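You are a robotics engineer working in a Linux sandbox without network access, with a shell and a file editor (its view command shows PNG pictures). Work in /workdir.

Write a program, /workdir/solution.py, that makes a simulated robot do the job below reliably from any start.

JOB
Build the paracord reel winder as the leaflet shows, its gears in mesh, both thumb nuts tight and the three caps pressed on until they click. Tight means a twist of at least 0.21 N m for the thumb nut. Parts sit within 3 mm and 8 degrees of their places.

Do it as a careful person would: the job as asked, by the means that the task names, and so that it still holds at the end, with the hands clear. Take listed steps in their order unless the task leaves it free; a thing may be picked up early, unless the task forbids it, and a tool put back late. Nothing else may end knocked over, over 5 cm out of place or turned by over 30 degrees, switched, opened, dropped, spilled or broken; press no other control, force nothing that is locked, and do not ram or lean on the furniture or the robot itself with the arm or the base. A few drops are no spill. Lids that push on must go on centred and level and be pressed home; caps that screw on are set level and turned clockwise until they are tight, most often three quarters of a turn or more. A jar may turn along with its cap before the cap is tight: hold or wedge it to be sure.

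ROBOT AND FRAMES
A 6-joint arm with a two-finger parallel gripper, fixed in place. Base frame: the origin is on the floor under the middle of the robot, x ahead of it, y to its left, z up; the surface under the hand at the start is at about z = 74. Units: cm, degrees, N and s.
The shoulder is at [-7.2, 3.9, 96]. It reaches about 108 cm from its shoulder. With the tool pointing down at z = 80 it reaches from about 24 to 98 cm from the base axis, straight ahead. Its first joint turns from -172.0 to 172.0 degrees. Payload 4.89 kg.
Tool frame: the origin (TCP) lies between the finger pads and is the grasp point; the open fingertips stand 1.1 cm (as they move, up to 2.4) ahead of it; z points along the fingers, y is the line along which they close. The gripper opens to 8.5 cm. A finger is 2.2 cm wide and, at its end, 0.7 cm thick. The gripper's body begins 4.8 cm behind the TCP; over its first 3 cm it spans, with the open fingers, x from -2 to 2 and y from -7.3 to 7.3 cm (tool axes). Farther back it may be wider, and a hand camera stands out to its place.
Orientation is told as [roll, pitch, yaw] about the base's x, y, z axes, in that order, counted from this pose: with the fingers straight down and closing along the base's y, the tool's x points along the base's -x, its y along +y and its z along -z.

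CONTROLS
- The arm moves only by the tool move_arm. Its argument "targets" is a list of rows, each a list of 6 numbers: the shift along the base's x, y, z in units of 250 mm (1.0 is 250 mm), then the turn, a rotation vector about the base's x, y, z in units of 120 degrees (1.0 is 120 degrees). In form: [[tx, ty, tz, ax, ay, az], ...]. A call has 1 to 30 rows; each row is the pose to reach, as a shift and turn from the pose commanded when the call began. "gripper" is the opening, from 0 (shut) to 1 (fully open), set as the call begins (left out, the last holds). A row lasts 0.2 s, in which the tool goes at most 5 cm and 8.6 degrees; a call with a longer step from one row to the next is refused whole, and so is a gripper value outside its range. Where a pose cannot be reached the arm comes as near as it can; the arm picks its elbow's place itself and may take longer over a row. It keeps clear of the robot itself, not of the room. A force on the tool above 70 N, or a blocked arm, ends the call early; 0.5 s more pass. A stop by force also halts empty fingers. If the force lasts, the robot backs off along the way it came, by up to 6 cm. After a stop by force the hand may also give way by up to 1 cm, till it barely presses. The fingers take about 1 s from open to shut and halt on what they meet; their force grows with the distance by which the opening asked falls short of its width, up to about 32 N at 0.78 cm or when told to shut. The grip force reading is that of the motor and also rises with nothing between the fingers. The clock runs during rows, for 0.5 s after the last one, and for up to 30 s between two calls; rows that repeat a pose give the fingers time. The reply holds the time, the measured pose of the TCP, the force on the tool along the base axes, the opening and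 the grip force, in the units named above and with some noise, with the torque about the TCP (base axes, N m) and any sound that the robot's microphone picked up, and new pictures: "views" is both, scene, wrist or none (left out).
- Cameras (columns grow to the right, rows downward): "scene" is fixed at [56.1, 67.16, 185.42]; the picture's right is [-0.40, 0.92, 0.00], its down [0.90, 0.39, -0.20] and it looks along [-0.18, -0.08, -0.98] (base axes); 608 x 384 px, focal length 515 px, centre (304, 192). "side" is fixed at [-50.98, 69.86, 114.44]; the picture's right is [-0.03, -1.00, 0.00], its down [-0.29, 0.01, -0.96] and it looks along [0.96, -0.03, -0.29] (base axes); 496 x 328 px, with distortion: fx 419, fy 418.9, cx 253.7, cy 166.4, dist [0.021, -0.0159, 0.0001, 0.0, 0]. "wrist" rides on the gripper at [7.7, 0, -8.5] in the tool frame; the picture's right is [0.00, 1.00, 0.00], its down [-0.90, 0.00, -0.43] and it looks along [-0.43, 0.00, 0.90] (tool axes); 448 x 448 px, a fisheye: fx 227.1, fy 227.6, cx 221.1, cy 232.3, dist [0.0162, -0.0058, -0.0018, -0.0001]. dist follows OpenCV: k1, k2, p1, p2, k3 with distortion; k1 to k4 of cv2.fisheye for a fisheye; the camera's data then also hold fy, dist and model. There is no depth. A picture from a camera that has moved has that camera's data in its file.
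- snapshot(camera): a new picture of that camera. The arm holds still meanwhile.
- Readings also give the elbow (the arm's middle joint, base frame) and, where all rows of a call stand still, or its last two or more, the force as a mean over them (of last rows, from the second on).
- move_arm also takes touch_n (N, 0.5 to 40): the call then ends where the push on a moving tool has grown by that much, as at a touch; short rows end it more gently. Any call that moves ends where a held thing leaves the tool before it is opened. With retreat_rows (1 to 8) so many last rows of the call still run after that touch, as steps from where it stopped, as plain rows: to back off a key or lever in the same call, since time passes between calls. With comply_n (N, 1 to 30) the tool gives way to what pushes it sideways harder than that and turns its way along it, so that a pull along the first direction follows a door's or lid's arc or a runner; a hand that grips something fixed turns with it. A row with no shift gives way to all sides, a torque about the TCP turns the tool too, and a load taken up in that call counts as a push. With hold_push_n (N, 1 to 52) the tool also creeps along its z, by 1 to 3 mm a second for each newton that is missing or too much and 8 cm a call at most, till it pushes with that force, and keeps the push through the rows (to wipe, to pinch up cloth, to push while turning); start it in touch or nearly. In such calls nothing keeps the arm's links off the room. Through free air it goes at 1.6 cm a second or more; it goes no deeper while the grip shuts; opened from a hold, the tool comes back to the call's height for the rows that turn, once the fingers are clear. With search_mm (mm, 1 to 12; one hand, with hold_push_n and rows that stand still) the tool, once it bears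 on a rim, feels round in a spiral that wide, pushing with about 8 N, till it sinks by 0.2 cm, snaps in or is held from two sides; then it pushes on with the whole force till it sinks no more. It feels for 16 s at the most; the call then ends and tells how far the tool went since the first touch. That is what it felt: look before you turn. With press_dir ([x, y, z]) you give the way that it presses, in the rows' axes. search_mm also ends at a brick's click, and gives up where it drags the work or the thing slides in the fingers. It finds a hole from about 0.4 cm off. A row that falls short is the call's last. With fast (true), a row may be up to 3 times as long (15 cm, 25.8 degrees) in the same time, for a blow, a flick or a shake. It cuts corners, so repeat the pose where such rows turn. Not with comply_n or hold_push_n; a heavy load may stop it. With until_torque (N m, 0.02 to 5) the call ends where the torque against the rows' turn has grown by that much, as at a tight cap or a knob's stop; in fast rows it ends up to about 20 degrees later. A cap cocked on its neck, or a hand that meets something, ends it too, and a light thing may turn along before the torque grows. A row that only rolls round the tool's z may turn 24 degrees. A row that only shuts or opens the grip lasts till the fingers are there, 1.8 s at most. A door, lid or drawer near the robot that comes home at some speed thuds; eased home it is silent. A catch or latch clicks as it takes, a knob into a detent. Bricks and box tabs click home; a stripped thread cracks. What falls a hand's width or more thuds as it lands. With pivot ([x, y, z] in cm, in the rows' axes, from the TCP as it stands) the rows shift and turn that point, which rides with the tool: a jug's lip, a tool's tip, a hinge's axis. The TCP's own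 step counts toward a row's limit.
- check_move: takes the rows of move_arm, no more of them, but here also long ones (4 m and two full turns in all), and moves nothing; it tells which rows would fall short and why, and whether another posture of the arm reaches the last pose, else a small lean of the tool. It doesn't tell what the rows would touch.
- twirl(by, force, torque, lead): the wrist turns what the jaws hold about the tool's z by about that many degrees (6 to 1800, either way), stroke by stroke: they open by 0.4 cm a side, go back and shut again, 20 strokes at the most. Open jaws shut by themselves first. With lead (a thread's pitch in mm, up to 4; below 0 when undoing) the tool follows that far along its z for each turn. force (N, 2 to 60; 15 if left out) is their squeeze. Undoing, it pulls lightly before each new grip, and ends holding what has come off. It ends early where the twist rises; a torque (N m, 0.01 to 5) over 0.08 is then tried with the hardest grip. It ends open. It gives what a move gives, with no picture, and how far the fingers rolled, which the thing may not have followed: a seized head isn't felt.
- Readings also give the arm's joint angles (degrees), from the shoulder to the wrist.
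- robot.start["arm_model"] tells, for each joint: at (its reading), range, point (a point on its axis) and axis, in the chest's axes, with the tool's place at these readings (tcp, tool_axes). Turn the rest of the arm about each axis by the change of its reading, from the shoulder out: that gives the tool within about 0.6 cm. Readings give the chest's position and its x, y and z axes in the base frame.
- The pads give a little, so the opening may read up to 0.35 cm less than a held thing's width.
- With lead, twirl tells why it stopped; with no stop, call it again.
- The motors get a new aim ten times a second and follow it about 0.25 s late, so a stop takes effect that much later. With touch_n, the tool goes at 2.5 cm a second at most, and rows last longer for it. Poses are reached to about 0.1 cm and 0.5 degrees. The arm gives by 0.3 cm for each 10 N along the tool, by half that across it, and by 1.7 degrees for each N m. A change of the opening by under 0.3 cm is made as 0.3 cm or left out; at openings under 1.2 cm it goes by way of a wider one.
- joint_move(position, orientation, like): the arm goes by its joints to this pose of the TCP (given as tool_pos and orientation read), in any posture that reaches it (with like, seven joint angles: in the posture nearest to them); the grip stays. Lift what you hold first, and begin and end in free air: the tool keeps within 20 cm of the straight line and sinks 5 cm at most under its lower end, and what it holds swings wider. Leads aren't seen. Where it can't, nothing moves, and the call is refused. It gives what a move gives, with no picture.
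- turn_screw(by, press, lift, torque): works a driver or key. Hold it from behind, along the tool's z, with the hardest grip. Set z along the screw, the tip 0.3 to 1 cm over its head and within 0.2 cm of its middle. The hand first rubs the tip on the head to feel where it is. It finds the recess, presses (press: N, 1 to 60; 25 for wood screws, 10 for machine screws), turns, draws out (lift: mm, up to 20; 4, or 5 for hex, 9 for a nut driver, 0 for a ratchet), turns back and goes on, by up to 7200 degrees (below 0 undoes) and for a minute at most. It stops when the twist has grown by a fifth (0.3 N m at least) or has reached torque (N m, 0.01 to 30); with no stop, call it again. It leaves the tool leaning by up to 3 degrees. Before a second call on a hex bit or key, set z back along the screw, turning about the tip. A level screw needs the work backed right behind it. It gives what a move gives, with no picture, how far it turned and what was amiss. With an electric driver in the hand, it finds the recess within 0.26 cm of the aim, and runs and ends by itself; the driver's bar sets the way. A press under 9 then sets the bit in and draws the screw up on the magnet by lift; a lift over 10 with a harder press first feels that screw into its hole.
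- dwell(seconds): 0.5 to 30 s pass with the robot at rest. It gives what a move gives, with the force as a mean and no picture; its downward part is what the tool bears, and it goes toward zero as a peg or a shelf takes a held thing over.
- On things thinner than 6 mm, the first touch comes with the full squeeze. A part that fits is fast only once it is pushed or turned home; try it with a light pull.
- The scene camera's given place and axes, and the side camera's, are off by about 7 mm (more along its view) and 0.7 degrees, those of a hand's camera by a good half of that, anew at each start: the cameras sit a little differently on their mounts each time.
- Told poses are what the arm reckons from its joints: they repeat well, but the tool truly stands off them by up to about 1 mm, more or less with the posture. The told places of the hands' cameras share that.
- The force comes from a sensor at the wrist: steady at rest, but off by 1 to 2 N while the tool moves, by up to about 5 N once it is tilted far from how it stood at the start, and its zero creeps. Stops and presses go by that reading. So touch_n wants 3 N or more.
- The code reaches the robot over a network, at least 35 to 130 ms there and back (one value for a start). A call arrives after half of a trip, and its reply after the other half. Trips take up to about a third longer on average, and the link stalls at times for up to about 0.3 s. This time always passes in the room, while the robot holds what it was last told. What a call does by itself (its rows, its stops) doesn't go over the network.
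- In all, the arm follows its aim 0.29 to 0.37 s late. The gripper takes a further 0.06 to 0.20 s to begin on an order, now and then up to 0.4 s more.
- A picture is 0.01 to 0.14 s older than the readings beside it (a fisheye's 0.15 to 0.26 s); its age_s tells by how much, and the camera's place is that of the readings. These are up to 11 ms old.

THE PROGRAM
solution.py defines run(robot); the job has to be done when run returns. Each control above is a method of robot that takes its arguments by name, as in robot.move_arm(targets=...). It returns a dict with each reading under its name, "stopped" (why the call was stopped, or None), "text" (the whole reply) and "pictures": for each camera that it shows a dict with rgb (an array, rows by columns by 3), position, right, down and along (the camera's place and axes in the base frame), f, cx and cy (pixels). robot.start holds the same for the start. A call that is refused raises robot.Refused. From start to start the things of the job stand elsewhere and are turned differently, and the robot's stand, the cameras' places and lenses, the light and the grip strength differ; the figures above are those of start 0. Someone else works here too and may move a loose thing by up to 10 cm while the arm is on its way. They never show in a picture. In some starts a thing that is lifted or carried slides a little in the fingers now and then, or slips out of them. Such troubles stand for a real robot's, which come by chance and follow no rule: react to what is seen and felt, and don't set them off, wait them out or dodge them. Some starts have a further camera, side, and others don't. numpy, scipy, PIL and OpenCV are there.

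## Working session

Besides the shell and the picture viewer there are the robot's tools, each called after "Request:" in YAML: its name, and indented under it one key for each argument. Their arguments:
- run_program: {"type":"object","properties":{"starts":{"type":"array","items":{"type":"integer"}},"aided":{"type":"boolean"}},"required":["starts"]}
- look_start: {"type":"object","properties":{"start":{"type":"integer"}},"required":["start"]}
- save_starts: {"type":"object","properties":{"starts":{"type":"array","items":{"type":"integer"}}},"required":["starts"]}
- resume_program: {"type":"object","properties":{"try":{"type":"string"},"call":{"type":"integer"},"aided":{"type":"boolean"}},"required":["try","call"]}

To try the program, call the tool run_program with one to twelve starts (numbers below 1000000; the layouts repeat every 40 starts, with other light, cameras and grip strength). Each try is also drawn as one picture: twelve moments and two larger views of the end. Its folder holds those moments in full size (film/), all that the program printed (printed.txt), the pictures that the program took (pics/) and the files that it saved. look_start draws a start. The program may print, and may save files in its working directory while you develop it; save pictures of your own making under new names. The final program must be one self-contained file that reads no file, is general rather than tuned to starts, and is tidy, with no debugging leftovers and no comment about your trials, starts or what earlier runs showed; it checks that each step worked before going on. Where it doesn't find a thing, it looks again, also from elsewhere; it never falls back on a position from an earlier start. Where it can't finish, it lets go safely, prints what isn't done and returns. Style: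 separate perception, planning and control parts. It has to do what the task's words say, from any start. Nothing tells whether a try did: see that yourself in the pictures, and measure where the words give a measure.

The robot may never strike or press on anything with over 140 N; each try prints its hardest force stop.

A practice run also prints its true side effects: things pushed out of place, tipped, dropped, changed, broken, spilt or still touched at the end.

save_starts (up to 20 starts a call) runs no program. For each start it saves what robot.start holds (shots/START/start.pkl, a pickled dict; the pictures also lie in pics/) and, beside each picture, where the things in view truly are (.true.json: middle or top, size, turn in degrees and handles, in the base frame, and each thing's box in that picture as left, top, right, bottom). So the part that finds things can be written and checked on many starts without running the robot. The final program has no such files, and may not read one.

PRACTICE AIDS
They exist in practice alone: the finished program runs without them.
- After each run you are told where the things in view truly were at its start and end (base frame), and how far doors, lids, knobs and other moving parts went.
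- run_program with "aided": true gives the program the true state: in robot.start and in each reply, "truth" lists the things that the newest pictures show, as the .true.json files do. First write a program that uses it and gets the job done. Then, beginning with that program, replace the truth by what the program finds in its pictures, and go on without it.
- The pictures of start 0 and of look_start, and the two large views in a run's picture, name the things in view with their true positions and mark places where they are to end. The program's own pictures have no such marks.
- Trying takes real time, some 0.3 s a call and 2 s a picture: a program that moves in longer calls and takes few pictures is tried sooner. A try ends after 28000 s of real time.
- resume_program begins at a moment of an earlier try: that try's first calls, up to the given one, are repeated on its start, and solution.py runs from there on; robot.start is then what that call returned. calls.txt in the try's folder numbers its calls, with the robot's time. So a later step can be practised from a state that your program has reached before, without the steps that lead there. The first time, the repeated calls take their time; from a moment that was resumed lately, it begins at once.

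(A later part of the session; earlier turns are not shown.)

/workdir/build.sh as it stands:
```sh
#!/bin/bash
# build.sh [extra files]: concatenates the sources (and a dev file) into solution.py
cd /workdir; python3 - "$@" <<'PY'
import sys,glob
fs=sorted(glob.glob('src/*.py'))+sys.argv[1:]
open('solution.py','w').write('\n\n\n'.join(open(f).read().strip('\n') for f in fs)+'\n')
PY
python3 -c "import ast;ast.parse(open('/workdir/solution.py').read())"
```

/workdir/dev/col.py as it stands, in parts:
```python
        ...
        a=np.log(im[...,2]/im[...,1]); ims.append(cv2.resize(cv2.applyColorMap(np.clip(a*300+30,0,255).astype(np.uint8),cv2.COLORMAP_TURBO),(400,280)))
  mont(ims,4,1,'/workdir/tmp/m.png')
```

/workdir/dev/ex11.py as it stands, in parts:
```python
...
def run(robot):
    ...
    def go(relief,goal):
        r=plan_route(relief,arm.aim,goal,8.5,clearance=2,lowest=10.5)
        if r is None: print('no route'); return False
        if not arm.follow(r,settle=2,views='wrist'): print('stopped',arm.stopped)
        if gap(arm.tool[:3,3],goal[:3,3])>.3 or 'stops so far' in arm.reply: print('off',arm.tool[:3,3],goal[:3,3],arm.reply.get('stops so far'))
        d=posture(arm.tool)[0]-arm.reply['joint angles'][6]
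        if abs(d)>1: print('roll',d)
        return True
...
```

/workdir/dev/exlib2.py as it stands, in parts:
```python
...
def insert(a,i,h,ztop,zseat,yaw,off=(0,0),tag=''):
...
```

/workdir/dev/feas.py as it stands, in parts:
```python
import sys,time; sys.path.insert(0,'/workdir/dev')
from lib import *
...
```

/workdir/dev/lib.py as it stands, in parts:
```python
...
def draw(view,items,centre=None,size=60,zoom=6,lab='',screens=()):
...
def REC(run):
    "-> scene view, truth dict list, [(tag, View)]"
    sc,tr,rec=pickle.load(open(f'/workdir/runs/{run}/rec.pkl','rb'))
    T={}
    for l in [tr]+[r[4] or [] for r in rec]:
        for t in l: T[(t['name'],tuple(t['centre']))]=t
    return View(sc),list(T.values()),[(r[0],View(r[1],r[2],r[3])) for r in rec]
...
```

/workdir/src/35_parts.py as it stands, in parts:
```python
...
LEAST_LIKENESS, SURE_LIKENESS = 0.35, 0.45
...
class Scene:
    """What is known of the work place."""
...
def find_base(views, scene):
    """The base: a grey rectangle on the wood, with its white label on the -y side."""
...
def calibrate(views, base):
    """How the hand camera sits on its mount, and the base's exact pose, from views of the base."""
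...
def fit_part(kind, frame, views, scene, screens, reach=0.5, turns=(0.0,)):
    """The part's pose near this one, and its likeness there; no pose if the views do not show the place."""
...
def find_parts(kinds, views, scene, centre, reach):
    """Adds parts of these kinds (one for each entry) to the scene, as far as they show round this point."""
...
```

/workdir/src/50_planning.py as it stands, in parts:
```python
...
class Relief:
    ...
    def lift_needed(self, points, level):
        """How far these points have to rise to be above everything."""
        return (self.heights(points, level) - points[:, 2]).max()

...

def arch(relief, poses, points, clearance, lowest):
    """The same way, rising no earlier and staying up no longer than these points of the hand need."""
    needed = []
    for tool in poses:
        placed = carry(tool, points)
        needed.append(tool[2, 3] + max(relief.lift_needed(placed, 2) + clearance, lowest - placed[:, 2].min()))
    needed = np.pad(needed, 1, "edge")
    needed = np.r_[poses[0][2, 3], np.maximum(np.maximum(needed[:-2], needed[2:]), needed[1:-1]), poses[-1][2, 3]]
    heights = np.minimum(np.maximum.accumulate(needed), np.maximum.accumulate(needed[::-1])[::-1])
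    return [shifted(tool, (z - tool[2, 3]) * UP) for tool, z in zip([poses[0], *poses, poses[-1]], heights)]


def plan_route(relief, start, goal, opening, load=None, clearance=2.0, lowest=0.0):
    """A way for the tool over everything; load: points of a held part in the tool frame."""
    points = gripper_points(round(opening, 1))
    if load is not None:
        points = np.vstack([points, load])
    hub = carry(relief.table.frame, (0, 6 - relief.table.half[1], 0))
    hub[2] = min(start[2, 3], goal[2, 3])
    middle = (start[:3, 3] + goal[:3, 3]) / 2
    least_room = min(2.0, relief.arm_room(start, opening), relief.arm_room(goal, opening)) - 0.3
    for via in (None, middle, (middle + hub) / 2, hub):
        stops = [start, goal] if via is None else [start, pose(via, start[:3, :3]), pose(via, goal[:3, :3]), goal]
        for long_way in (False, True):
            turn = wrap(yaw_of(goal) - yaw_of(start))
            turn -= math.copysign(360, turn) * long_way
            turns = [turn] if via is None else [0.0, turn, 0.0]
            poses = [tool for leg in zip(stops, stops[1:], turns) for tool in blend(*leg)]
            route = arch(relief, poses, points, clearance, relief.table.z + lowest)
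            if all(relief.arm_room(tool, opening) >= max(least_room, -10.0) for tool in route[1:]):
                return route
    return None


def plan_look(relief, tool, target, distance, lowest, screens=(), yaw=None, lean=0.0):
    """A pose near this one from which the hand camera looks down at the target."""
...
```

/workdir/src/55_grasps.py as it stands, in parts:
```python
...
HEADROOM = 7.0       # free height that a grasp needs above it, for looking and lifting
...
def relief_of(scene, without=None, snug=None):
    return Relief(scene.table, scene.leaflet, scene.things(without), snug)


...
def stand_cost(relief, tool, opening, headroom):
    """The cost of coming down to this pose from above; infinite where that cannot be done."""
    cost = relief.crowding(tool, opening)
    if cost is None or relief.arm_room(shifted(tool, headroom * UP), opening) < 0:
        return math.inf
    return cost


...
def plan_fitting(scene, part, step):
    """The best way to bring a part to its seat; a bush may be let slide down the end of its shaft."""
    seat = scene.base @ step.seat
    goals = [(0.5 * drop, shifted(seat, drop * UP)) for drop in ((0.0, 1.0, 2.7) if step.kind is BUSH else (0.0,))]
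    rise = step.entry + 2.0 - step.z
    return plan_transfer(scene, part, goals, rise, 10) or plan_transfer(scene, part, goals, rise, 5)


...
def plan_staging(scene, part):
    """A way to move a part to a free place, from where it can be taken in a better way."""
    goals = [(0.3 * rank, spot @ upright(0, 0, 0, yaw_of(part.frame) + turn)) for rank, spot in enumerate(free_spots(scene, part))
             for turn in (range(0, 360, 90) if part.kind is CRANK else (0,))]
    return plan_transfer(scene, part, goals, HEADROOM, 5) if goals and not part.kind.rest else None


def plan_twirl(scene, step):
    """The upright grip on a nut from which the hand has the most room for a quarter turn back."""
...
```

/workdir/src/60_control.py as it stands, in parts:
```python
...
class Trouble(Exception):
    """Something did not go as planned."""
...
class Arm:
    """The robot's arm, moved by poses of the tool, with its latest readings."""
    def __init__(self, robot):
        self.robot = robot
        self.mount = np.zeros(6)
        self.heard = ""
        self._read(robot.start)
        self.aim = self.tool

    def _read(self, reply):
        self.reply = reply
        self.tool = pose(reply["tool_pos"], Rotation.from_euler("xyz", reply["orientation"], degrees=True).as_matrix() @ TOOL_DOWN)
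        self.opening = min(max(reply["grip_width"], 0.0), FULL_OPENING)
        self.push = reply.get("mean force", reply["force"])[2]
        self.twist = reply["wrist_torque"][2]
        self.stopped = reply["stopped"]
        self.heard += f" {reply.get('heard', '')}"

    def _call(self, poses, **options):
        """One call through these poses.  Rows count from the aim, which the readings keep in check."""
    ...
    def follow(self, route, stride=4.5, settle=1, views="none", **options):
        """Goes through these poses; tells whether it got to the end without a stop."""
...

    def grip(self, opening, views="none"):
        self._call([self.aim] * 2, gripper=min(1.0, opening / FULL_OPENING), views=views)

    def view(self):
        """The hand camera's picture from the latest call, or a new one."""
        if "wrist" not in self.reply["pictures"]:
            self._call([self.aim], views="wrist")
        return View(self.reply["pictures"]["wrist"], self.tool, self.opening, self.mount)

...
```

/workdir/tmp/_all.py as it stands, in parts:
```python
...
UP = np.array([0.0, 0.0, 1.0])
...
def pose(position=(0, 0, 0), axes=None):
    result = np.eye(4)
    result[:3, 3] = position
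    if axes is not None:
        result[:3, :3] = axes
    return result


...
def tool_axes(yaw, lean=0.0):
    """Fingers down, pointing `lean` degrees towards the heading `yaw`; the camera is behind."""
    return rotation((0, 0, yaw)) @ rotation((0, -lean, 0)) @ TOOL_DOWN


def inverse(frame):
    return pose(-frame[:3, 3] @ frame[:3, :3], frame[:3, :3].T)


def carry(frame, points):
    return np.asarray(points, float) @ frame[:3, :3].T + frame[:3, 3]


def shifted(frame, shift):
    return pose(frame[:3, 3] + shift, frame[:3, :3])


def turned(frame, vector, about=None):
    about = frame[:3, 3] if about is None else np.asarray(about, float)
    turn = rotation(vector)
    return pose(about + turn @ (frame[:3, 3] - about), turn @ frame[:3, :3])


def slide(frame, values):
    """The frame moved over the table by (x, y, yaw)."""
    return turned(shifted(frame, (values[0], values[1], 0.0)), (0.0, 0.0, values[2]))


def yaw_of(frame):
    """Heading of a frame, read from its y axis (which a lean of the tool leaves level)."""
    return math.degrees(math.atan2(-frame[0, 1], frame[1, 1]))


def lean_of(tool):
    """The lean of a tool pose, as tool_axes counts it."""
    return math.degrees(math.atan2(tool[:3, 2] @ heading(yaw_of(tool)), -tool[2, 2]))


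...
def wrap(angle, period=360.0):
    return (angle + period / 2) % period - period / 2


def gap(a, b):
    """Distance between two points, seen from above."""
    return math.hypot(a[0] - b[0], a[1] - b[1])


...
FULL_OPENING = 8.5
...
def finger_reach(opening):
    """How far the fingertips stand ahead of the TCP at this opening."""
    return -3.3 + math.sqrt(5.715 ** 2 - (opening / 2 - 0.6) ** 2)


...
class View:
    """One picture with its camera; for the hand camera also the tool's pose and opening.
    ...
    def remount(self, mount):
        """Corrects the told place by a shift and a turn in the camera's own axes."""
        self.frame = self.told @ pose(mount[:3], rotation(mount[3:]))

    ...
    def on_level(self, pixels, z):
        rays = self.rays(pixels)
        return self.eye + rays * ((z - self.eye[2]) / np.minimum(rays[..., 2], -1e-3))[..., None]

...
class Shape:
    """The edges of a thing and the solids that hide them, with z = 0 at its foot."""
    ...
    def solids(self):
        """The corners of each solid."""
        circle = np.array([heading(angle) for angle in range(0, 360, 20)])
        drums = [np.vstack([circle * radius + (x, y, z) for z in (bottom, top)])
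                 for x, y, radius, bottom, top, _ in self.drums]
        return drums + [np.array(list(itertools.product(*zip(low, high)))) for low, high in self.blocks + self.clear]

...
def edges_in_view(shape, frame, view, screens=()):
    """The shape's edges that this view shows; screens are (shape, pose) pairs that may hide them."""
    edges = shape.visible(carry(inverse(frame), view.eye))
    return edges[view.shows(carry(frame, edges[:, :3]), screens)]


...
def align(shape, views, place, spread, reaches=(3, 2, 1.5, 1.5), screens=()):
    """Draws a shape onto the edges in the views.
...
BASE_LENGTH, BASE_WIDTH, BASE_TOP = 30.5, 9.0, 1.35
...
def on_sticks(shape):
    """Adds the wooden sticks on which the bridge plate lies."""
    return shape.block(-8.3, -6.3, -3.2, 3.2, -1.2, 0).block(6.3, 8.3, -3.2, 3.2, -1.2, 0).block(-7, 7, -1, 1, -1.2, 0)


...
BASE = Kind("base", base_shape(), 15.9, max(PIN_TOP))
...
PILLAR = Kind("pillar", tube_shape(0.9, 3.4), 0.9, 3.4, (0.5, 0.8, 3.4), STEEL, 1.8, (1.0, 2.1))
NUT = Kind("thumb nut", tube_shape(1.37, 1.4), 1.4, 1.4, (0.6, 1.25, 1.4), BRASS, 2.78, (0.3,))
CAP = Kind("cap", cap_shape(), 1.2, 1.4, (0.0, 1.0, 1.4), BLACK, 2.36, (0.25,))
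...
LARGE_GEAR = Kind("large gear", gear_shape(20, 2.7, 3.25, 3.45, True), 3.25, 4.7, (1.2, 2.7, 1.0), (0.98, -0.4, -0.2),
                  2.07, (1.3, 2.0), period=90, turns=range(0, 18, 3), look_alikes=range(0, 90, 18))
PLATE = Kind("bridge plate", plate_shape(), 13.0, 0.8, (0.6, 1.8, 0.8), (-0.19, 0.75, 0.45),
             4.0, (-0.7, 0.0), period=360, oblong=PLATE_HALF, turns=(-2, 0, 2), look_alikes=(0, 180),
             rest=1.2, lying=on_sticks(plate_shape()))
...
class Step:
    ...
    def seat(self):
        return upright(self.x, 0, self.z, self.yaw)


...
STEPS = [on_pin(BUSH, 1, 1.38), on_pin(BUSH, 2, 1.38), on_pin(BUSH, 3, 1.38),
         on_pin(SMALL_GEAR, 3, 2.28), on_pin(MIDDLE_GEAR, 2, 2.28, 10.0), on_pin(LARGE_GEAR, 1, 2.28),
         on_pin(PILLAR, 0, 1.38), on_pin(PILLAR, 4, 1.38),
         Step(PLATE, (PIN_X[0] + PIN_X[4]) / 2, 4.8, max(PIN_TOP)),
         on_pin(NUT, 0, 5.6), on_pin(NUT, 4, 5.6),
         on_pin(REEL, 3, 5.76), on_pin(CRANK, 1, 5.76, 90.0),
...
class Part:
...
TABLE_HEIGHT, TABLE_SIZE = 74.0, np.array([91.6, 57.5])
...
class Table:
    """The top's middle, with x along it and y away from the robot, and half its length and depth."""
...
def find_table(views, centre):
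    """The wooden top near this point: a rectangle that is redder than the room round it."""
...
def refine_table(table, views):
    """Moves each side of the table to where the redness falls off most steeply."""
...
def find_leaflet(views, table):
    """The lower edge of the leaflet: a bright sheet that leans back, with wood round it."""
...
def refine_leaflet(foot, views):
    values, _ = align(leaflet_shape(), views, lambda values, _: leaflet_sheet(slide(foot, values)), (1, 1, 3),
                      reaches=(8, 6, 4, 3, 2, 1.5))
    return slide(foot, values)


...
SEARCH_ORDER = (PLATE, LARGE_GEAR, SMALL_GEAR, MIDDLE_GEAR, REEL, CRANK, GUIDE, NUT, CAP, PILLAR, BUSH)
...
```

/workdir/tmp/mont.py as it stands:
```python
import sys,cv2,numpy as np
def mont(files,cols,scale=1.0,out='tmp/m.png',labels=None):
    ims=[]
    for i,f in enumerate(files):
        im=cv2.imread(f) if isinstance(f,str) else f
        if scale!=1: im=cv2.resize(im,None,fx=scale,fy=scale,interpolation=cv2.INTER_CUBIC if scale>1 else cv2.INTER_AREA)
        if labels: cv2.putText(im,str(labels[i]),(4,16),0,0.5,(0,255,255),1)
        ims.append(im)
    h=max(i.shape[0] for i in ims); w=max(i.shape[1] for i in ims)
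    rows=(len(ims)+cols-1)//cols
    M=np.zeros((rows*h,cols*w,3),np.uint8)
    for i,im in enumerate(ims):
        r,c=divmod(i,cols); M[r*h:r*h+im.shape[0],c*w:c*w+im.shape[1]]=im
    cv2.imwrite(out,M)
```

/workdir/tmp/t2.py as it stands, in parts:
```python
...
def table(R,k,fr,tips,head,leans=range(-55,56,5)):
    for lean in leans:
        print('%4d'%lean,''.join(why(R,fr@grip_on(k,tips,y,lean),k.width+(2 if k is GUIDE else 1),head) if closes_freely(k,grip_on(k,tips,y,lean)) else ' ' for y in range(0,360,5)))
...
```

```bash
cd /workdir
python3 - <<'E'
p='/workdir/src/35_parts.py'; s=open(p).read()
s+='''

def has_moved(part, view, scene):
    """Whether a near view shows that a loose part is no longer where it was."""
    way, screens = view.eye - part.position, scene.screens(part)
    if way[2] < gap(view.eye, part.position) or way[2] > 35:
        return False
    frame, score = fit_part(part.kind, part.frame, [view], scene, screens, 0.3)
    return frame is not None and score < LEAST_LIKENESS - 0.1


def refit_base(view, scene, screens):
    """The base's pose as this one view shows it, or None if it is not where it was."""
    def place(values, _=None):
        return shifted(slide(scene.base, values), values[3] * UP)

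    values, support = align(BASE.shape, [view], place, (0.3, 0.3, 0.5, 0.1), (6, 4, 3, 2, 1.5), screens)
    return place(values) if support > 0.45 else None


def fit_held(kind, held, view):
    """A held part's pose in the tool frame, taking its height for granted, and the share of its edges found."""
    frame = view.tool @ held
    values, support = align(kind.shape, [view], lambda values, _: slide(frame, values),
                            (0.2, 0.2, 3.0 if kind.period else 1e-3), (5, 3, 2, 1.5))
    return inverse(view.tool) @ slide(frame, values), support
'''
open(p,'w').write(s)

p='/workdir/src/55_grasps.py'; s=open(p).read()
s+='''

def plan_press(scene, point):
    """The pose in which the shut fingertips, upright, rest on this point."""
    relief = relief_of(scene)
    tools = [pose(point + finger_reach(0.0) * UP, tool_axes(yaw)) for yaw in range(0, 360, 10)]
    costs = [stand_cost(relief, shifted(tool, 0.4 * UP), 0.0, 4.0) for tool in tools]
    return tools[int(np.argmin(costs))] if min(costs) < math.inf else None
'''
open(p,'w').write(s)

p='/workdir/src/50_planning.py'; s=open(p).read()
s=s.replace("def arch(relief, poses, points, clearance, lowest):","def arch(relief, poses, points, level, lowest):")
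s=s.replace("relief.lift_needed(placed, 2) + clearance,","relief.lift_needed(placed, level) + 1.0 + 0.5 * level,")
s=s.replace("load=None, clearance=2.0, lowest=0.0):","load=None, lowest=0.0):")
s=s.replace("    for via in (None, middle, (middle + hub) / 2, hub):","    for level, via in itertools.product((2, 1, 0), (None, middle, (middle + hub) / 2, hub)):")
s=s.replace("arch(relief, poses, points, clearance, relief.table.z + lowest)","arch(relief, poses, points, level, relief.table.z + lowest)")
open(p,'w').write(s)

p='/workdir/src/60_control.py'; s=open(p).read()
s=s.replace('''        self.heard = ""
        self._read''','''        self.heard = ""
        self.free_push = 0.0
        self._read''')
s=s.replace('''reply.get("mean force", reply["force"])[2]''','''reply.get("mean force", reply["force"])[2] - self.free_push''')
s=s.replace('''    def grip(self, opening, views="none"):''','''    def tare(self):
        """Takes the present force reading as that of a hand in free air."""
        self.free_push += self.push
        self.push = 0.0

    def rise(self, height, stride=1.0, **options):
        return self.follow([shifted(self.aim, height * UP)], stride, **options)

    def sink(self, depth, force, stride=0.2, **options):
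        """Goes slowly down; tells whether it got there without a push of this force."""
        return self.follow([shifted(self.aim, -depth * UP)], stride, 2, touch_n=force, **options)

    def bear_down(self, force, poses, **options):
        """Pushes straight down with this force through these poses."""
        self._call(poses, hold_push_n=max(1.0, force + self.free_push), press_dir=[0, 0, -1], views="none", **options)

    def give_way(self):
        """Pushes down and lets a chamfer lead the held part in."""
        self.bear_down(8.0, [self.aim] * 8, comply_n=1.5)

    def feel_round(self):
        """Feels in a spiral for the hole."""
        self.bear_down(8.0, [self.aim] * 10, search_mm=3.0)

    def wiggle(self, about, angle):
        """Turns to and fro about the upright through a point, with a light push."""
        shares = np.sin(np.linspace(0.0, 2 * math.pi, 29))
        self.bear_down(5.0, [turned(self.aim, (0, 0, angle * share), about) for share in shares])

    def twirl(self, angle, torque, lead):
        """Screws down what lies between the fingers; tells whether the twist rose."""
        self._read(self.robot.twirl(by=angle, force=15, torque=torque, lead=lead))
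        self.aim = self.tool
        return "twist" in (self.stopped or "")

    def tighten(self, angle):
        """Turns clockwise with the fingers shut; returns the highest twist that was held."""
        self.grip(0.0)
        before, twists = self.twist, []
        for _ in range(round(angle / 3)):
            self._call([turned(self.aim, (0, 0, -3))] * 3, views="none")
            twists.append(self.twist - before)
        return max(map(min, twists, twists[1:]))

    def grip(self, opening, views="none"):''')
open(p,'w').write(s)
E
cat > src/70_job.py <<'E'
# ----------------------------------------------------------------------------------------------
# The job
# ----------------------------------------------------------------------------------------------

SURVEY_SPOTS = ((33, -16), (33, 10), (11, -3), (11, -18), (-11, -18), (-11, -3), (-33, 10), (-33, -16))
BASE_LOOKS = ((-7, 0, 20), (0, 45, 0), (7, 90, 25), (7, 180, 20), (0, 135, 0), (-7, 90, -5))    # x, yaw, lean
CARRY_HEIGHT, SEARCH_HEIGHT = 5.5, 10.5
TIGHT, THREAD_PITCH, NUT_START = 0.21, 0.125, 6.36


class Builder:
    """Takes the leaflet's steps one by one."""

    def __init__(self, robot):
        self.arm = Arm(robot)
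        self.scene = None
        self.part = None     # the part in the hand
        self.held = None     # its pose in the tool frame

    # Getting about

    def go(self, goal, opening=None, views="none", lowest=CARRY_HEIGHT):
        """Moves the hand over everything to this pose."""
        arm, options, load = self.arm, {}, None
        if self.part:
            load = carry(self.held, np.vstack([self.part.kind.shape.edges[::3, :3], *self.part.kind.shape.solids()]))
        route = plan_route(relief_of(self.scene), arm.aim, goal, max(arm.opening, opening or 0.0), load, lowest)
        if route is None:
            raise Trouble("no way for the arm")
        if opening is not None:
            arm.follow(route[:2])
            route, options = route[2:], {"gripper": min(1.0, opening / FULL_OPENING)}
        if not arm.follow(route, settle=2, views=views, **options):
            raise Trouble(f"the arm was stopped: {arm.stopped}")
        arm.tare()

    def look_at(self, target, distance, lowest=14.0, **wishes):
        """A view of this point from above, or none if the arm cannot get there."""
        screens = self.scene.screens()[:1] if self.scene.leaflet is not None else ()
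        look = plan_look(relief_of(self.scene), self.arm.aim, target, distance, lowest, screens, **wishes)
        if look is None:
            return []
        self.go(look, None if self.part else FULL_OPENING, "wrist", SEARCH_HEIGHT)
        return [self.arm.view()]

    # Finding things

    def survey(self):
        view = View(self.arm.reply["pictures"]["scene"])
        scene = self.scene = Scene(find_table([view], view.on_level(view.centre, TABLE_HEIGHT)))
        views = [view for x in (-12, 12) for view in self.look_at(carry(scene.table.frame, (x, 0, 0)), 48, 35, lean=20)]
        scene.leaflet = refine_leaflet(find_leaflet(views, scene.table), views)
        views += self.look_over_table()
        views += self.locate_base(views)
        for view in views:
            view.remount(self.arm.mount)
        scene.table = refine_table(scene.table, views)
        scene.leaflet = refine_leaflet(scene.leaflet, views)
        find_parts([step.kind for step in STEPS], views[2:], scene, scene.table.frame[:3, 3], np.linalg.norm(scene.table.half))

    def look_over_table(self):
        return [view for x, y in SURVEY_SPOTS for view in self.look_at(carry(self.scene.table.frame, (x, y, 0)), 27)]

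    def locate_base(self, views):
        scene = self.scene
        scene.base = find_base(views, scene)
        along = yaw_of(scene.table.frame) + wrap(yaw_of(scene.base) - yaw_of(scene.table.frame), 180)
        views = [view for x, yaw, lean in BASE_LOOKS
                 for view in self.look_at(carry(scene.base, (x, 0, BASE_TOP)), 22, 15, yaw=along + yaw, lean=lean)]
        self.arm.mount, scene.base, support = calibrate(views, scene.base)
        return views

    def search(self, kind, near, views=()):
        """Looks for one more part of this kind, round this point first."""
        scene, views, known = self.scene, list(views), len(self.scene.loose)
        for aside in (None, (0, 0, 0), (6, -4, 0), (-6, -4, 0)):
            if aside:
                views += self.look_at(near + scene.table.frame[:3, :3] @ aside, 26)
            find_parts([kind], views, scene, near, 15.0 + kind.radius)
            if len(scene.loose) > known:
                return
        find_parts([kind], self.look_over_table(), scene, scene.table.frame[:3, 3], np.linalg.norm(scene.table.half))
        if len(scene.loose) == known:
            raise Trouble(f"a {kind.name} is not to be found")

    def review(self, view):
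        """Finds again whatever has been moved; tells whether all that the view shows was in its place."""
        moved = [part for part in self.scene.loose if has_moved(part, view, self.scene)]
        for part in moved:
            self.scene.loose.remove(part)
            self.search(part.kind, part.position, [view])
        return not moved

    # Taking a part

    def choose(self, step):
        """The part for this step, the way to move it, and whether that way leads to its seat."""
        parts = [part for part in self.scene.loose if part.kind is step.kind]
        if not parts:
            self.search(step.kind, self.scene.base[:3, 3])
            return self.choose(step)
        for direct in (True, False):
            plans = [(plan_fitting(self.scene, part, step) if direct else plan_staging(self.scene, part), part) for part in parts]
            plans = [(plan, part) for plan, part in plans if plan]
            if plans:
                return *min(plans, key=lambda option: option[0].cost), direct
        raise Trouble(f"the hand cannot get at the {step.kind.name}")

    def aim_at(self, part, plan):
        """Looks at the part from over its grasp; tells whether the plan still holds."""
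        self.go(shifted(plan.grasp, HEADROOM * UP), plan.opening, "wrist")
        view = self.arm.view()
        if not self.review(view):
            return False
        frame, score = fit_part(part.kind, part.frame, [view], self.scene, self.scene.screens(part), 0.3)
        if frame is None:
            return True
        plan.grasp, before, part.frame = frame @ inverse(part.frame) @ plan.grasp, part.position, frame
        return gap(before, part.position) < 0.4

    def take(self, part, plan):
        arm = self.arm
        arm.follow([shifted(plan.grasp, (HEADROOM - 1.0) * UP)])
        if not arm.follow([plan.grasp], 0.5, 2, touch_n=10):
            arm.rise(HEADROOM)
            raise Trouble(f"the fingers met something beside the {part.kind.name}")
        arm.grip(0.0, "wrist")
        if not -0.45 < arm.opening - part.kind.width < 0.3:
            arm.grip(plan.opening)
            arm.rise(HEADROOM)
            raise Trouble(f"the fingers did not close on the {part.kind.name}")
        self.scene.loose.remove(part)
        self.part, (self.held, _) = part, fit_held(part.kind, inverse(arm.tool) @ part.frame, arm.view())
        if part.kind is PLATE:
            self.scene.rests.append((on_sticks(Shape()), part.frame))
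        arm.rise(2.0, 0.7)

    # Setting it in its place

    def foot(self):
        """Where the held part's foot is."""
        return (self.arm.tool @ self.held)[:3, 3]

    def let_go(self, opening, views="none"):
        if self.arm.push > 3.0:
            self.arm.rise(0.03 * self.arm.push)
        self.arm.grip(opening)
        self.part = None
        self.arm.rise(HEADROOM, 1.5, settle=2, views=views)

    def hover(self, step, goal):
        """Brings the part over its seat; returns its goal there as the hand camera sees it."""
        scene, on_base = self.scene, inverse(self.scene.base) @ goal
        self.go(shifted(goal, (step.entry + 1.5 - on_base[2, 3]) * UP) @ inverse(self.held), views="wrist")
        view = self.arm.view()
        self.held, _ = fit_held(step.kind, self.held, view)
        screens = scene.screens()
        base = refit_base(view, scene, screens[:1] + screens[2:] + [(step.kind.shape, view.tool @ self.held)])
        if base is None:
            raise Trouble("the base is not where it was")
        scene.base = shifted(base, (scene.table.z - base[2, 3]) * UP)
        return base @ on_base

    def lower(self, step, goal):
        """Lowers the part from over its seat until it is there; tells whether it got there."""
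        arm, kind = self.arm, step.kind
        height = (inverse(self.scene.base) @ goal)[2, 3]
        end = goal[2, 3] + {NUT: NUT_START - step.z, CAP: 0.3}.get(kind, 0.0)
        arm.follow([shifted(goal, (step.entry + 0.3 - height) * UP) @ inverse(self.held)], 0.6, 2)
        for remedy in ("give way", "feel round", "give way", "feel round", None):
            arm.sink(self.foot()[2] - end + 0.15, 10.0)
            left = self.foot()[2] - end
            if left < 0.2:
                return True
            if remedy and kind.period and self.foot()[2] < self.scene.table.z + step.entry - 0.6:
                arm.wiggle(self.foot(), 1.5 if kind is PLATE else 12.0)
            elif remedy == "give way":
                arm.give_way()
            elif remedy:
                arm.feel_round()
        return False

    def press(self, point, force):
        """Presses on a point with the shut fingertips; returns how far above it they stopped."""
        tool = plan_press(self.scene, point)
        if tool is None:
            raise Trouble("no room to press")
        self.go(shifted(tool, 1.6 * UP), 0.0)
        self.arm.sink(1.6 + 0.03 * force + 0.3, force, 0.15)
        proud = self.arm.tool[2, 3] - tool[2, 3]
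        self.arm.rise(2.0)
        return proud

    def seat_plate(self):
        for _ in range(2):
            if max(self.press(carry(self.scene.base, (x, 0, 5.6)), 15.0) for x in (-10.3, 6.4)) < 0.2:
                return
        raise Trouble("the bridge plate does not lie flat")

    def screw_down(self, step):
        arm, grip = self.arm, plan_twirl(self.scene, step)
        if grip is None:
            raise Trouble("no room to turn the thumb nut")
        tool, opening = self.scene.base @ step.seat @ grip, NUT.width + 0.9
        left = NUT_START - step.z
        self.go(shifted(tool, left * UP), opening)
        for _ in range(8):
            risen = arm.twirl(720, 0.3, 10 * THREAD_PITCH * (left > 0.1))
            left = max(0.0, arm.tool[2, 3] - tool[2, 3])
            arm.follow([shifted(tool, left * UP)])
            if risen:
                arm.follow([turned(arm.aim, (0, 0, 45))])
                twist = arm.tighten(36)
                arm.grip(opening)
                if twist > TIGHT + 0.02:
                    arm.rise(HEADROOM, 1.5)
                    return
                arm.follow([shifted(tool, left * UP)])
        arm.rise(HEADROOM, 1.5)
        raise Trouble("the thumb nut does not get tight")

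    def fit(self, step):
        arm, scene = self.arm, self.scene
        while True:
            plan, part, direct = self.choose(step)
            if not self.aim_at(part, plan):
                continue
            self.take(part, plan)
            if direct:
                break
            self.go(shifted(plan.goal, 1.0 * UP) @ inverse(self.held))
            arm.sink(1.2, 6.0)
            part.frame = shifted(arm.tool @ self.held, (scene.table.z - self.foot()[2]) * UP)
            scene.loose.append(part)
            self.let_go(plan.release)
        arm.heard = ""
        if not self.lower(step, self.hover(step, plan.goal)):
            raise Trouble(f"the {step.kind.name} does not go into its place")
        if step.kind is CAP and "snap" not in arm.heard:
            arm.sink(0.8, 16.0, 0.1)
        self.let_go(plan.release, "wrist")
        scene.built[step] = step.seat
        if step.kind is PLATE:
            self.seat_plate()
        if step.kind is NUT:
            self.screw_down(step)
        if step.kind is CAP and "snap" not in arm.heard:
            self.press(carry(scene.base @ step.seat, CAP.height * UP), 32.0)


def run(robot):
    builder = Builder(robot)
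    builder.survey()
    for step in STEPS:
        builder.fit(step)
E
cat > dev/dbg.py <<'E'
import pickle, time, traceback
np.set_printoptions(precision=2,suppress=True,linewidth=200)
LOG=open('log.txt','w'); REC=[]; STATE={}
def log(*a): print(*a,file=LOG,flush=True)
def short(r):
    if isinstance(r,np.ndarray) and r.shape==(4,4): return '%s/%.1f'%(r[:3,3],yaw_of(r))
    if isinstance(r,float): return '%.2f'%r
    if isinstance(r,(tuple,list)): return '('+','.join(short(x) for x in r[:4])+')'
    if isinstance(r,Part): return r.kind.name+short(r.frame)
    if isinstance(r,Kind): return r.name
    if isinstance(r,Step): return '%s@%.1f'%(r.kind.name,r.x)
    if isinstance(r,Transfer): return 'T[c%.1f lean%.0f yaw%.0f o%.1f]'%(r.cost,lean_of(r.grasp),yaw_of(r.grasp),r.opening)
    if isinstance(r,(View,Scene,Shape)): return '_'
    return str(r)
def spy(owner,name,args=True):
    f=owner[name] if isinstance(owner,dict) else getattr(owner,name)
    def g(*a,**k):
        b=STATE.get('b'); shown=a if isinstance(owner,dict) else a[1:]
        try: r=f(*a,**k)
        except Trouble as e: log('  !',name,e); raise
        A=b.arm; extra=''
        if not isinstance(owner,dict):
            extra='t%.0f #%d F%.1f w%.2f %s'%(A.reply['time_s'],STATE.get('n',0),A.push,A.opening,(A.stopped or '')[:70])
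            if b.part: extra+=' foot%s'%carry(inverse(b.scene.base),b.foot())
        log('  ',name,short(shown) if args else '','->',short(r),extra); return r
    if isinstance(owner,dict): owner[name]=g
    else: setattr(owner,name,g)
for n in ('sink','give_way','feel_round','wiggle','twirl','tighten'): spy(Arm,n)
for n in [n for n,f in vars(Builder).items() if callable(f) and n[0]!='_' and n not in('go','look_at','foot','look_over_table','review','locate_base')]: spy(Builder,n,n in('fit','search'))
for n in ('fit_held','refit_base'): spy(globals(),n,False)
_init=Builder.__init__
def init(s,r): STATE['b']=s; _init(s,r)
Builder.__init__=init
_view=Arm.view
def view(s):
    v=_view(s); b=STATE['b']; sc=b.scene
    REC.append(dict(pic=dict(s.reply['pictures']['wrist']),tool=s.tool,opening=s.opening,mount=s.mount,truth=s.reply.get('truth'),caller=traceback.extract_stack()[-2].name,n=STATE.get('n',0),
        held=b.held,part=b.part and b.part.kind.name,table=(sc.table.frame,sc.table.half),leaflet=sc.leaflet,base=sc.base,loose=[(p.kind.name,p.frame) for p in sc.loose],built=[(STEPS.index(k),f) for k,f in sc.built.items()]))
    return v
Arm.view=view
class Count:
    def __init__(s,r): s.r=r; s.start=r.start; s.Refused=r.Refused
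    def __getattr__(s,n):
        def f(**k):
            STATE['n']=STATE.get('n',0)+1; r=getattr(s.r,n)(**k)
            if r.get('heard'): log('   heard',r['heard'],'#%d'%STATE['n'])
            if r.get('stopped') and not ('touch' in r['stopped'] or 'twist' in r['stopped']): log('   STOP',r['stopped'],'#%d'%STATE['n'])
            if r.get('stops so far')!=STATE.get('stops') and 'tool_pos' in r: STATE['stops']=r.get('stops so far'); log('   STOPS',STATE['stops'],r.get('hardest press of base, trunk or arm so far'))
            return r
        return f
_run=run
def run(robot):
    t0=time.time()
    try: _run(Count(robot))
    except Exception: log(traceback.format_exc()); print(traceback.format_exc()[-600:])
    b=STATE['b']; print('built',len(b.scene.built) if b.scene else None,'sim %.0f real %.0f calls %d'%(b.arm.reply['time_s'],time.time()-t0,STATE['n']))
    pickle.dump(REC,open('rec.pkl','wb'))
E
./build.sh dev/dbg.py
```

```text
(no output)
```

Request:
run_program:
  starts: [2]
  aided: true

```text
start 2: the program ran to its end; ended at 367 s after 142 calls; force stops 0; side effects: wind bridge is still touched; picture: runs/016_start2/film.png
truly, at the start (base frame, cm): winder base middle [42.8, 56.9, 79.4], turned -48.0 degrees; shaft bush middle [11.3, 84.3, 74.4], turned -86.0 degrees; large gear middle [9.6, 74.1, 76.3], turned 115.0 degrees; shaft bush middle [24.5, 77.5, 74.4], turned 33.0 degrees; middle gear middle [27.7, 90.4, 75.2], turned 116.0 degrees; shaft bush middle [51.7, 61.9, 74.4], turned -64.0 degrees; small gear middle [17.1, 79.8, 76.3], turned -168.0 degrees; pillar middle [18.3, 69.0, 75.7], turned 85.0 degrees; pillar middle [30.3, 78.9, 75.7], turned 8.0 degrees; bridge plate middle [25.8, 47.7, 75.6], turned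 -44.0 degrees; crank middle [56.6, 39.3, 76.0], turned 102.0 degrees; winder reel middle [82.9, 50.7, 76.0], turned -7.0 degrees; cord guide middle [69.7, 50.1, 78.9], turned -60.0 degrees; shaft cap middle [54.8, 21.7, 74.7], turned 35.0 degrees; shaft cap middle [36.1, 49.2, 74.7], turned -124.0 degrees; shaft cap middle [39.8, 37.6, 74.7], turned 134.0 degrees
truly, at the end (base frame, cm): winder base middle [42.8, 56.9, 79.4], turned -48.0 degrees; shaft bush middle [41.8, 58.1, 75.8], turned -84.0 degrees; large gear middle [38.0, 62.4, 78.6], turned 132.0 degrees; shaft bush middle [38.0, 62.4, 75.8], turned 35.0 degrees; middle gear middle [41.8, 58.1, 77.5], turned 122.0 degrees; shaft bush middle [44.8, 54.6, 75.8], turned -58.0 degrees; small gear middle [44.8, 54.6, 78.6], turned -140.0 degrees; pillar middle [49.1, 49.9, 77.1], turned 87.0 degrees; pillar middle [34.2, 66.6, 77.1], turned 10.0 degrees; bridge plate middle [41.7, 58.2, 86.8], turned -49.0 degrees; crank middle [56.6, 39.3, 76.0], turned 102.0 degrees; winder reel middle [82.9, 50.7, 76.0], turned -7.0 degrees; cord guide middle [69.7, 50.1, 78.9], turned -60.0 degrees; shaft cap middle [54.8, 21.7, 74.7], turned 35.0 degrees; shaft cap middle [36.1, 49.2, 74.7], turned -124.0 degrees; shaft cap middle [39.8, 37.6, 74.7], turned 134.0 degrees
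 run
    try: _run(Count(robot))
         ~~~~^^^^^^^^^^^^^^
  File "solution.py", line 1647, in run
    builder.fit(step)
    ~~~~~~~~~~~^^^^^^
  File "solution.py", line 1668, in g
    try: r=f(*a,**k)
           ~^^^^^^^^
  File "solution.py", line 1629, in fit
    if not self.lower(step, self.hover(step, plan.goal)):
                            ~~~~~~~~~~^^^^^^^^^^^^^^^^^
  File "solution.py", line 1668, in g
    try: r=f(*a,**k)
           ~^^^^^^^^
  File "solution.py", line 1552, in hover
    raise Trouble("the base is not where it was")
<run_path>.Trouble: the base is not where it was

built 8 sim 367 real 172 calls 142
```

```bash
cd /workdir; cut -c1-170 runs/016_start2/log.txt | grep -v "^   \(choose\|take\|let_go\|lower\|hover\|aim_at\) " | head -70; grep choose runs/016_start2/log.txt | cut -c1-100; ls runs/016_start2/pics | tail -3
```

```text
   survey  -> None t81 #34 F0.0 w8.50 
   fit_held  -> ([ 0.01 -0.04  2.64]/-0.0,0.81) 
   fit_held  -> ([0.05 0.   2.64]/0.0,0.71) 
   refit_base  -> [42.88 56.84 73.97]/-48.6 
   sink (7.28,10.00) -> True t121 #44 F4.4 w1.77  foot[-7.42 -0.01  1.42]
   fit (bush@-7.4) -> None t126 #47 F0.0 w2.81 
   fit_held  -> ([-0.02 -0.06  2.69]/89.9,0.82) 
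   fit_held  -> ([-0.04 -0.08  2.69]/89.9,0.71) 
   refit_base  -> [42.86 56.89 73.96]/-48.5 
   sink (5.99,10.00) -> True t155 #57 F4.7 w1.80  foot[-1.58  0.08  1.41]
   fit (bush@-1.6) -> None t160 #60 F-0.3 w2.81 
   fit_held  -> ([ 0.01 -0.05  2.66]/20.0,0.85) 
   fit_held  -> ([ 0.03 -0.02  2.66]/20.0,0.66) 
   refit_base  -> [42.87 56.82 74.05]/-48.5 
   sink (7.19,10.00) -> True t186 #70 F0.5 w1.80  foot[ 2.96 -0.02  3.93]
   fit (bush@3.0) -> None t189 #72 F-0.1 w2.81 
   fit_held  -> ([ 0.01 -0.02  4.27]/-0.4,0.87) 
   fit_held  -> ([-0.   -0.07  4.27]/-1.6,0.73) 
   refit_base  -> [42.85 56.85 74.03]/-48.5 
   sink (9.03,10.00) -> True t221 #82 F2.4 w2.07  foot[3.   0.05 2.29]
   fit (small gear@3.0) -> None t224 #84 F0.4 w3.13 
   fit_held  -> ([-0.56 -0.06  3.81]/-79.8,0.83) 
   fit_held  -> ([-0.54 -0.03  3.81]/-79.9,0.83) 
   refit_base  -> [42.84 56.81 73.9 ]/-48.6 
   sink (5.15,10.00) -> True t251 #93 F7.5 w2.07  foot[-1.6   0.03  2.29]
   fit (middle gear@-1.6) -> None t256 #96 F0.7 w3.13 
   fit_held  -> ([ 0.   -0.08  3.73]/-0.0,0.89) 
   fit_held  -> ([ 0.01 -0.06  3.73]/-0.0,0.81) 
   refit_base  -> [42.86 56.86 74.  ]/-48.6 
   sink (6.40,10.00) -> True t284 #106 F5.5 w2.07  foot[-7.37  0.    2.3 ]
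   fit (large gear@-7.4) -> None t289 #109 F0.1 w3.08 
   fit_held  -> ([-0.05 -0.01  3.44]/109.8,0.82) 
   fit_held  -> ([-0.04 -0.03  3.44]/109.8,0.68) 
   refit_base  -> [42.77 56.88 73.94]/-48.4 
   sink (5.90,10.00) -> True t314 #119 F4.5 w1.77  foot[-12.95   0.04   1.4 ]
   fit (pillar@-12.9) -> None t318 #122 F-1.0 w2.81 
   fit_held  -> ([-0.   -0.05  3.4 ]/-0.0,0.69) 
   fit_held  -> ([ 0.01 -0.08  3.4 ]/-0.0,0.75) 
   refit_base  -> [42.88 56.86 74.01]/-48.6 
   sink (5.88,10.00) -> True t346 #132 F5.2 w1.80  foot[9.47 0.04 1.41]
   fit (pillar@9.4) -> None t351 #135 F-0.1 w2.81 
   fit_held  -> ([ 0.01 -0.05  1.57]/0.1,0.88) 
   fit_held  -> ([ 0.03 -0.07  1.57]/0.0,0.81) 
   refit_base  -> None 
  ! hover the base is not where it was
  ! fit the base is not where it was
Traceback (most recent call last):
  File "solution.py", line 1703, in run
    try: _run(Count(robot))
         ~~~~^^^^^^^^^^^^^^
  File "solution.py", line 1647, in run
    builder.fit(step)
    ~~~~~~~~~~~^^^^^^
  File "solution.py", line 1668, in g
    try: r=f(*a,**k)
           ~^^^^^^^^
  File "solution.py", line 1629, in fit
    if not self.lower(step, self.hover(step, plan.goal)):
                            ~~~~~~~~~~^^^^^^^^^^^^^^^^^
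  File "solution.py", line 1668, in g
    try: r=f(*a,**k)
           ~^^^^^^^^
  File "solution.py", line 1552, in hover
    raise Trouble("the base is not where it was")
<run_path>.Trouble: the base is not where it was

   choose  -> (T[c0.7 lean0 yaw0 o3.8],bush[24.56 77.39 74.03]/0.0,True) t81 #34 F0.0 w8.50 
   choose  -> (T[c0.7 lean0 yaw90 o3.8],bush[11.26 84.22 74.03]/-0.0,True) t126 #47 F0.0 w2.81 
   choose  -> (T[c4.8 lean0 yaw20 o3.8],bush[51.71 61.87 74.03]/0.0,True) t160 #60 F-0.3 w2.81 
   choose  -> (T[c0.7 lean0 yaw13 o4.1],small gear[17.08 79.77 74.  ]/12.8,True) t189 #72 F-0.1 w2.8
   choose  -> (T[c2.0 lean-10 yaw-64 o4.1],middle gear[27.73 90.34 74.  ]/15.5,True) t224 #84 F0.4 w
   choose  -> (T[c0.7 lean0 yaw25 o4.1],large gear[ 9.65 74.11 74.  ]/24.9,True) t256 #96 F0.7 w3.13
   choose  -> (T[c0.7 lean0 yaw110 o3.8],pillar[30.3  78.81 74.  ]/0.0,True) t289 #109 F0.1 w3.08 
   choose  -> (T[c0.7 lean0 yaw0 o3.8],pillar[18.3  68.97 74.  ]/0.0,True) t318 #122 F-1.0 w2.81 
   choose  -> (T[c0.0 lean0 yaw-44 o6.0],bridge plate[25.83 47.67 75.2 ]/-44.2,True) t351 #135 F-0.1
174_wrist.png
176_wrist.json
176_wrist.png
```

```bash
cd /workdir && cat >> dev/lib.py <<'E'
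KN={k.name:k for k in SEARCH_ORDER}
def RUN(run):
    "-> list of (record, View, Scene) of a job run"
    out=[]
    for r in pickle.load(open(f'/workdir/runs/{run}/rec.pkl','rb')):
        sc=Scene(Table(*r['table'])); sc.leaflet=r['leaflet']; sc.base=r['base']; sc.loose=[Part(KN[n],f) for n,f in r['loose']]; sc.built={STEPS[i]:f for i,f in r['built']}
        out.append((r,View(r['pic'],r['tool'],r['opening'],r['mount']),sc))
    return out
E
cat > tmp/t2.py <<'E'
import sys,time; sys.path.insert(0,'/workdir/dev')
from lib import *
R=RUN('016_start2'); ims=[]
for r,v,sc in R:
    if r['caller']=='hover':
        k=KN[r['part']]; s=sc.screens(); scr=s[:1]+s[2:]+[(k.shape,v.tool@r['held'])]
        e=edges_in_view(BASE.shape,sc.base,v,scr)
        print(k.name,len(e),e[:,6].sum(),align(BASE.shape,[v],lambda x,_:shifted(slide(sc.base,x),x[3]*UP),(.3,.3,.5,.1),(6,4,3,2,1.5),scr))
        if k in (PLATE,LARGE_GEAR,PILLAR): ims.append(draw(v,[(BASE.shape,sc.base)],size=224,zoom=1.9,screens=scr))
mont([ims[0],ims[-1]],2,1,'/workdir/tmp/m.png')
E
python3 tmp/t2.py
```

```text
bush 690 522.6 (array([ 0.046, -0.027, -0.017, -0.029]), 0.7826020968653806)
bush 770 602.5999999999999 (array([-0.02 ,  0.049,  0.062, -0.037]), 0.8160787956452273)
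bush 959 791.5999999999999 (array([ 0.011, -0.064, -0.037,  0.046]), 0.8666691786608186)
small gear 902 734.5999999999999 (array([-0.014,  0.027, -0.002,  0.032]), 0.9235739751363105)
middle gear 359 330.0 (array([-0.014, -0.039, -0.005, -0.098]), 0.842990329045625)
large gear 772 604.6 (array([ 0.021,  0.048, -0.04 , -0.003]), 0.910769704874973)
pillar 471 416.5 (array([-0.09 ,  0.021,  0.162, -0.056]), 0.8241642333076385)
pillar 680 520.6 (array([ 0.107, -0.019, -0.158,  0.007]), 0.7994849329958258)
bridge plate 92 92.0 (array([-0.257, -0.227, -0.322, -0.008]), 0.0)
```

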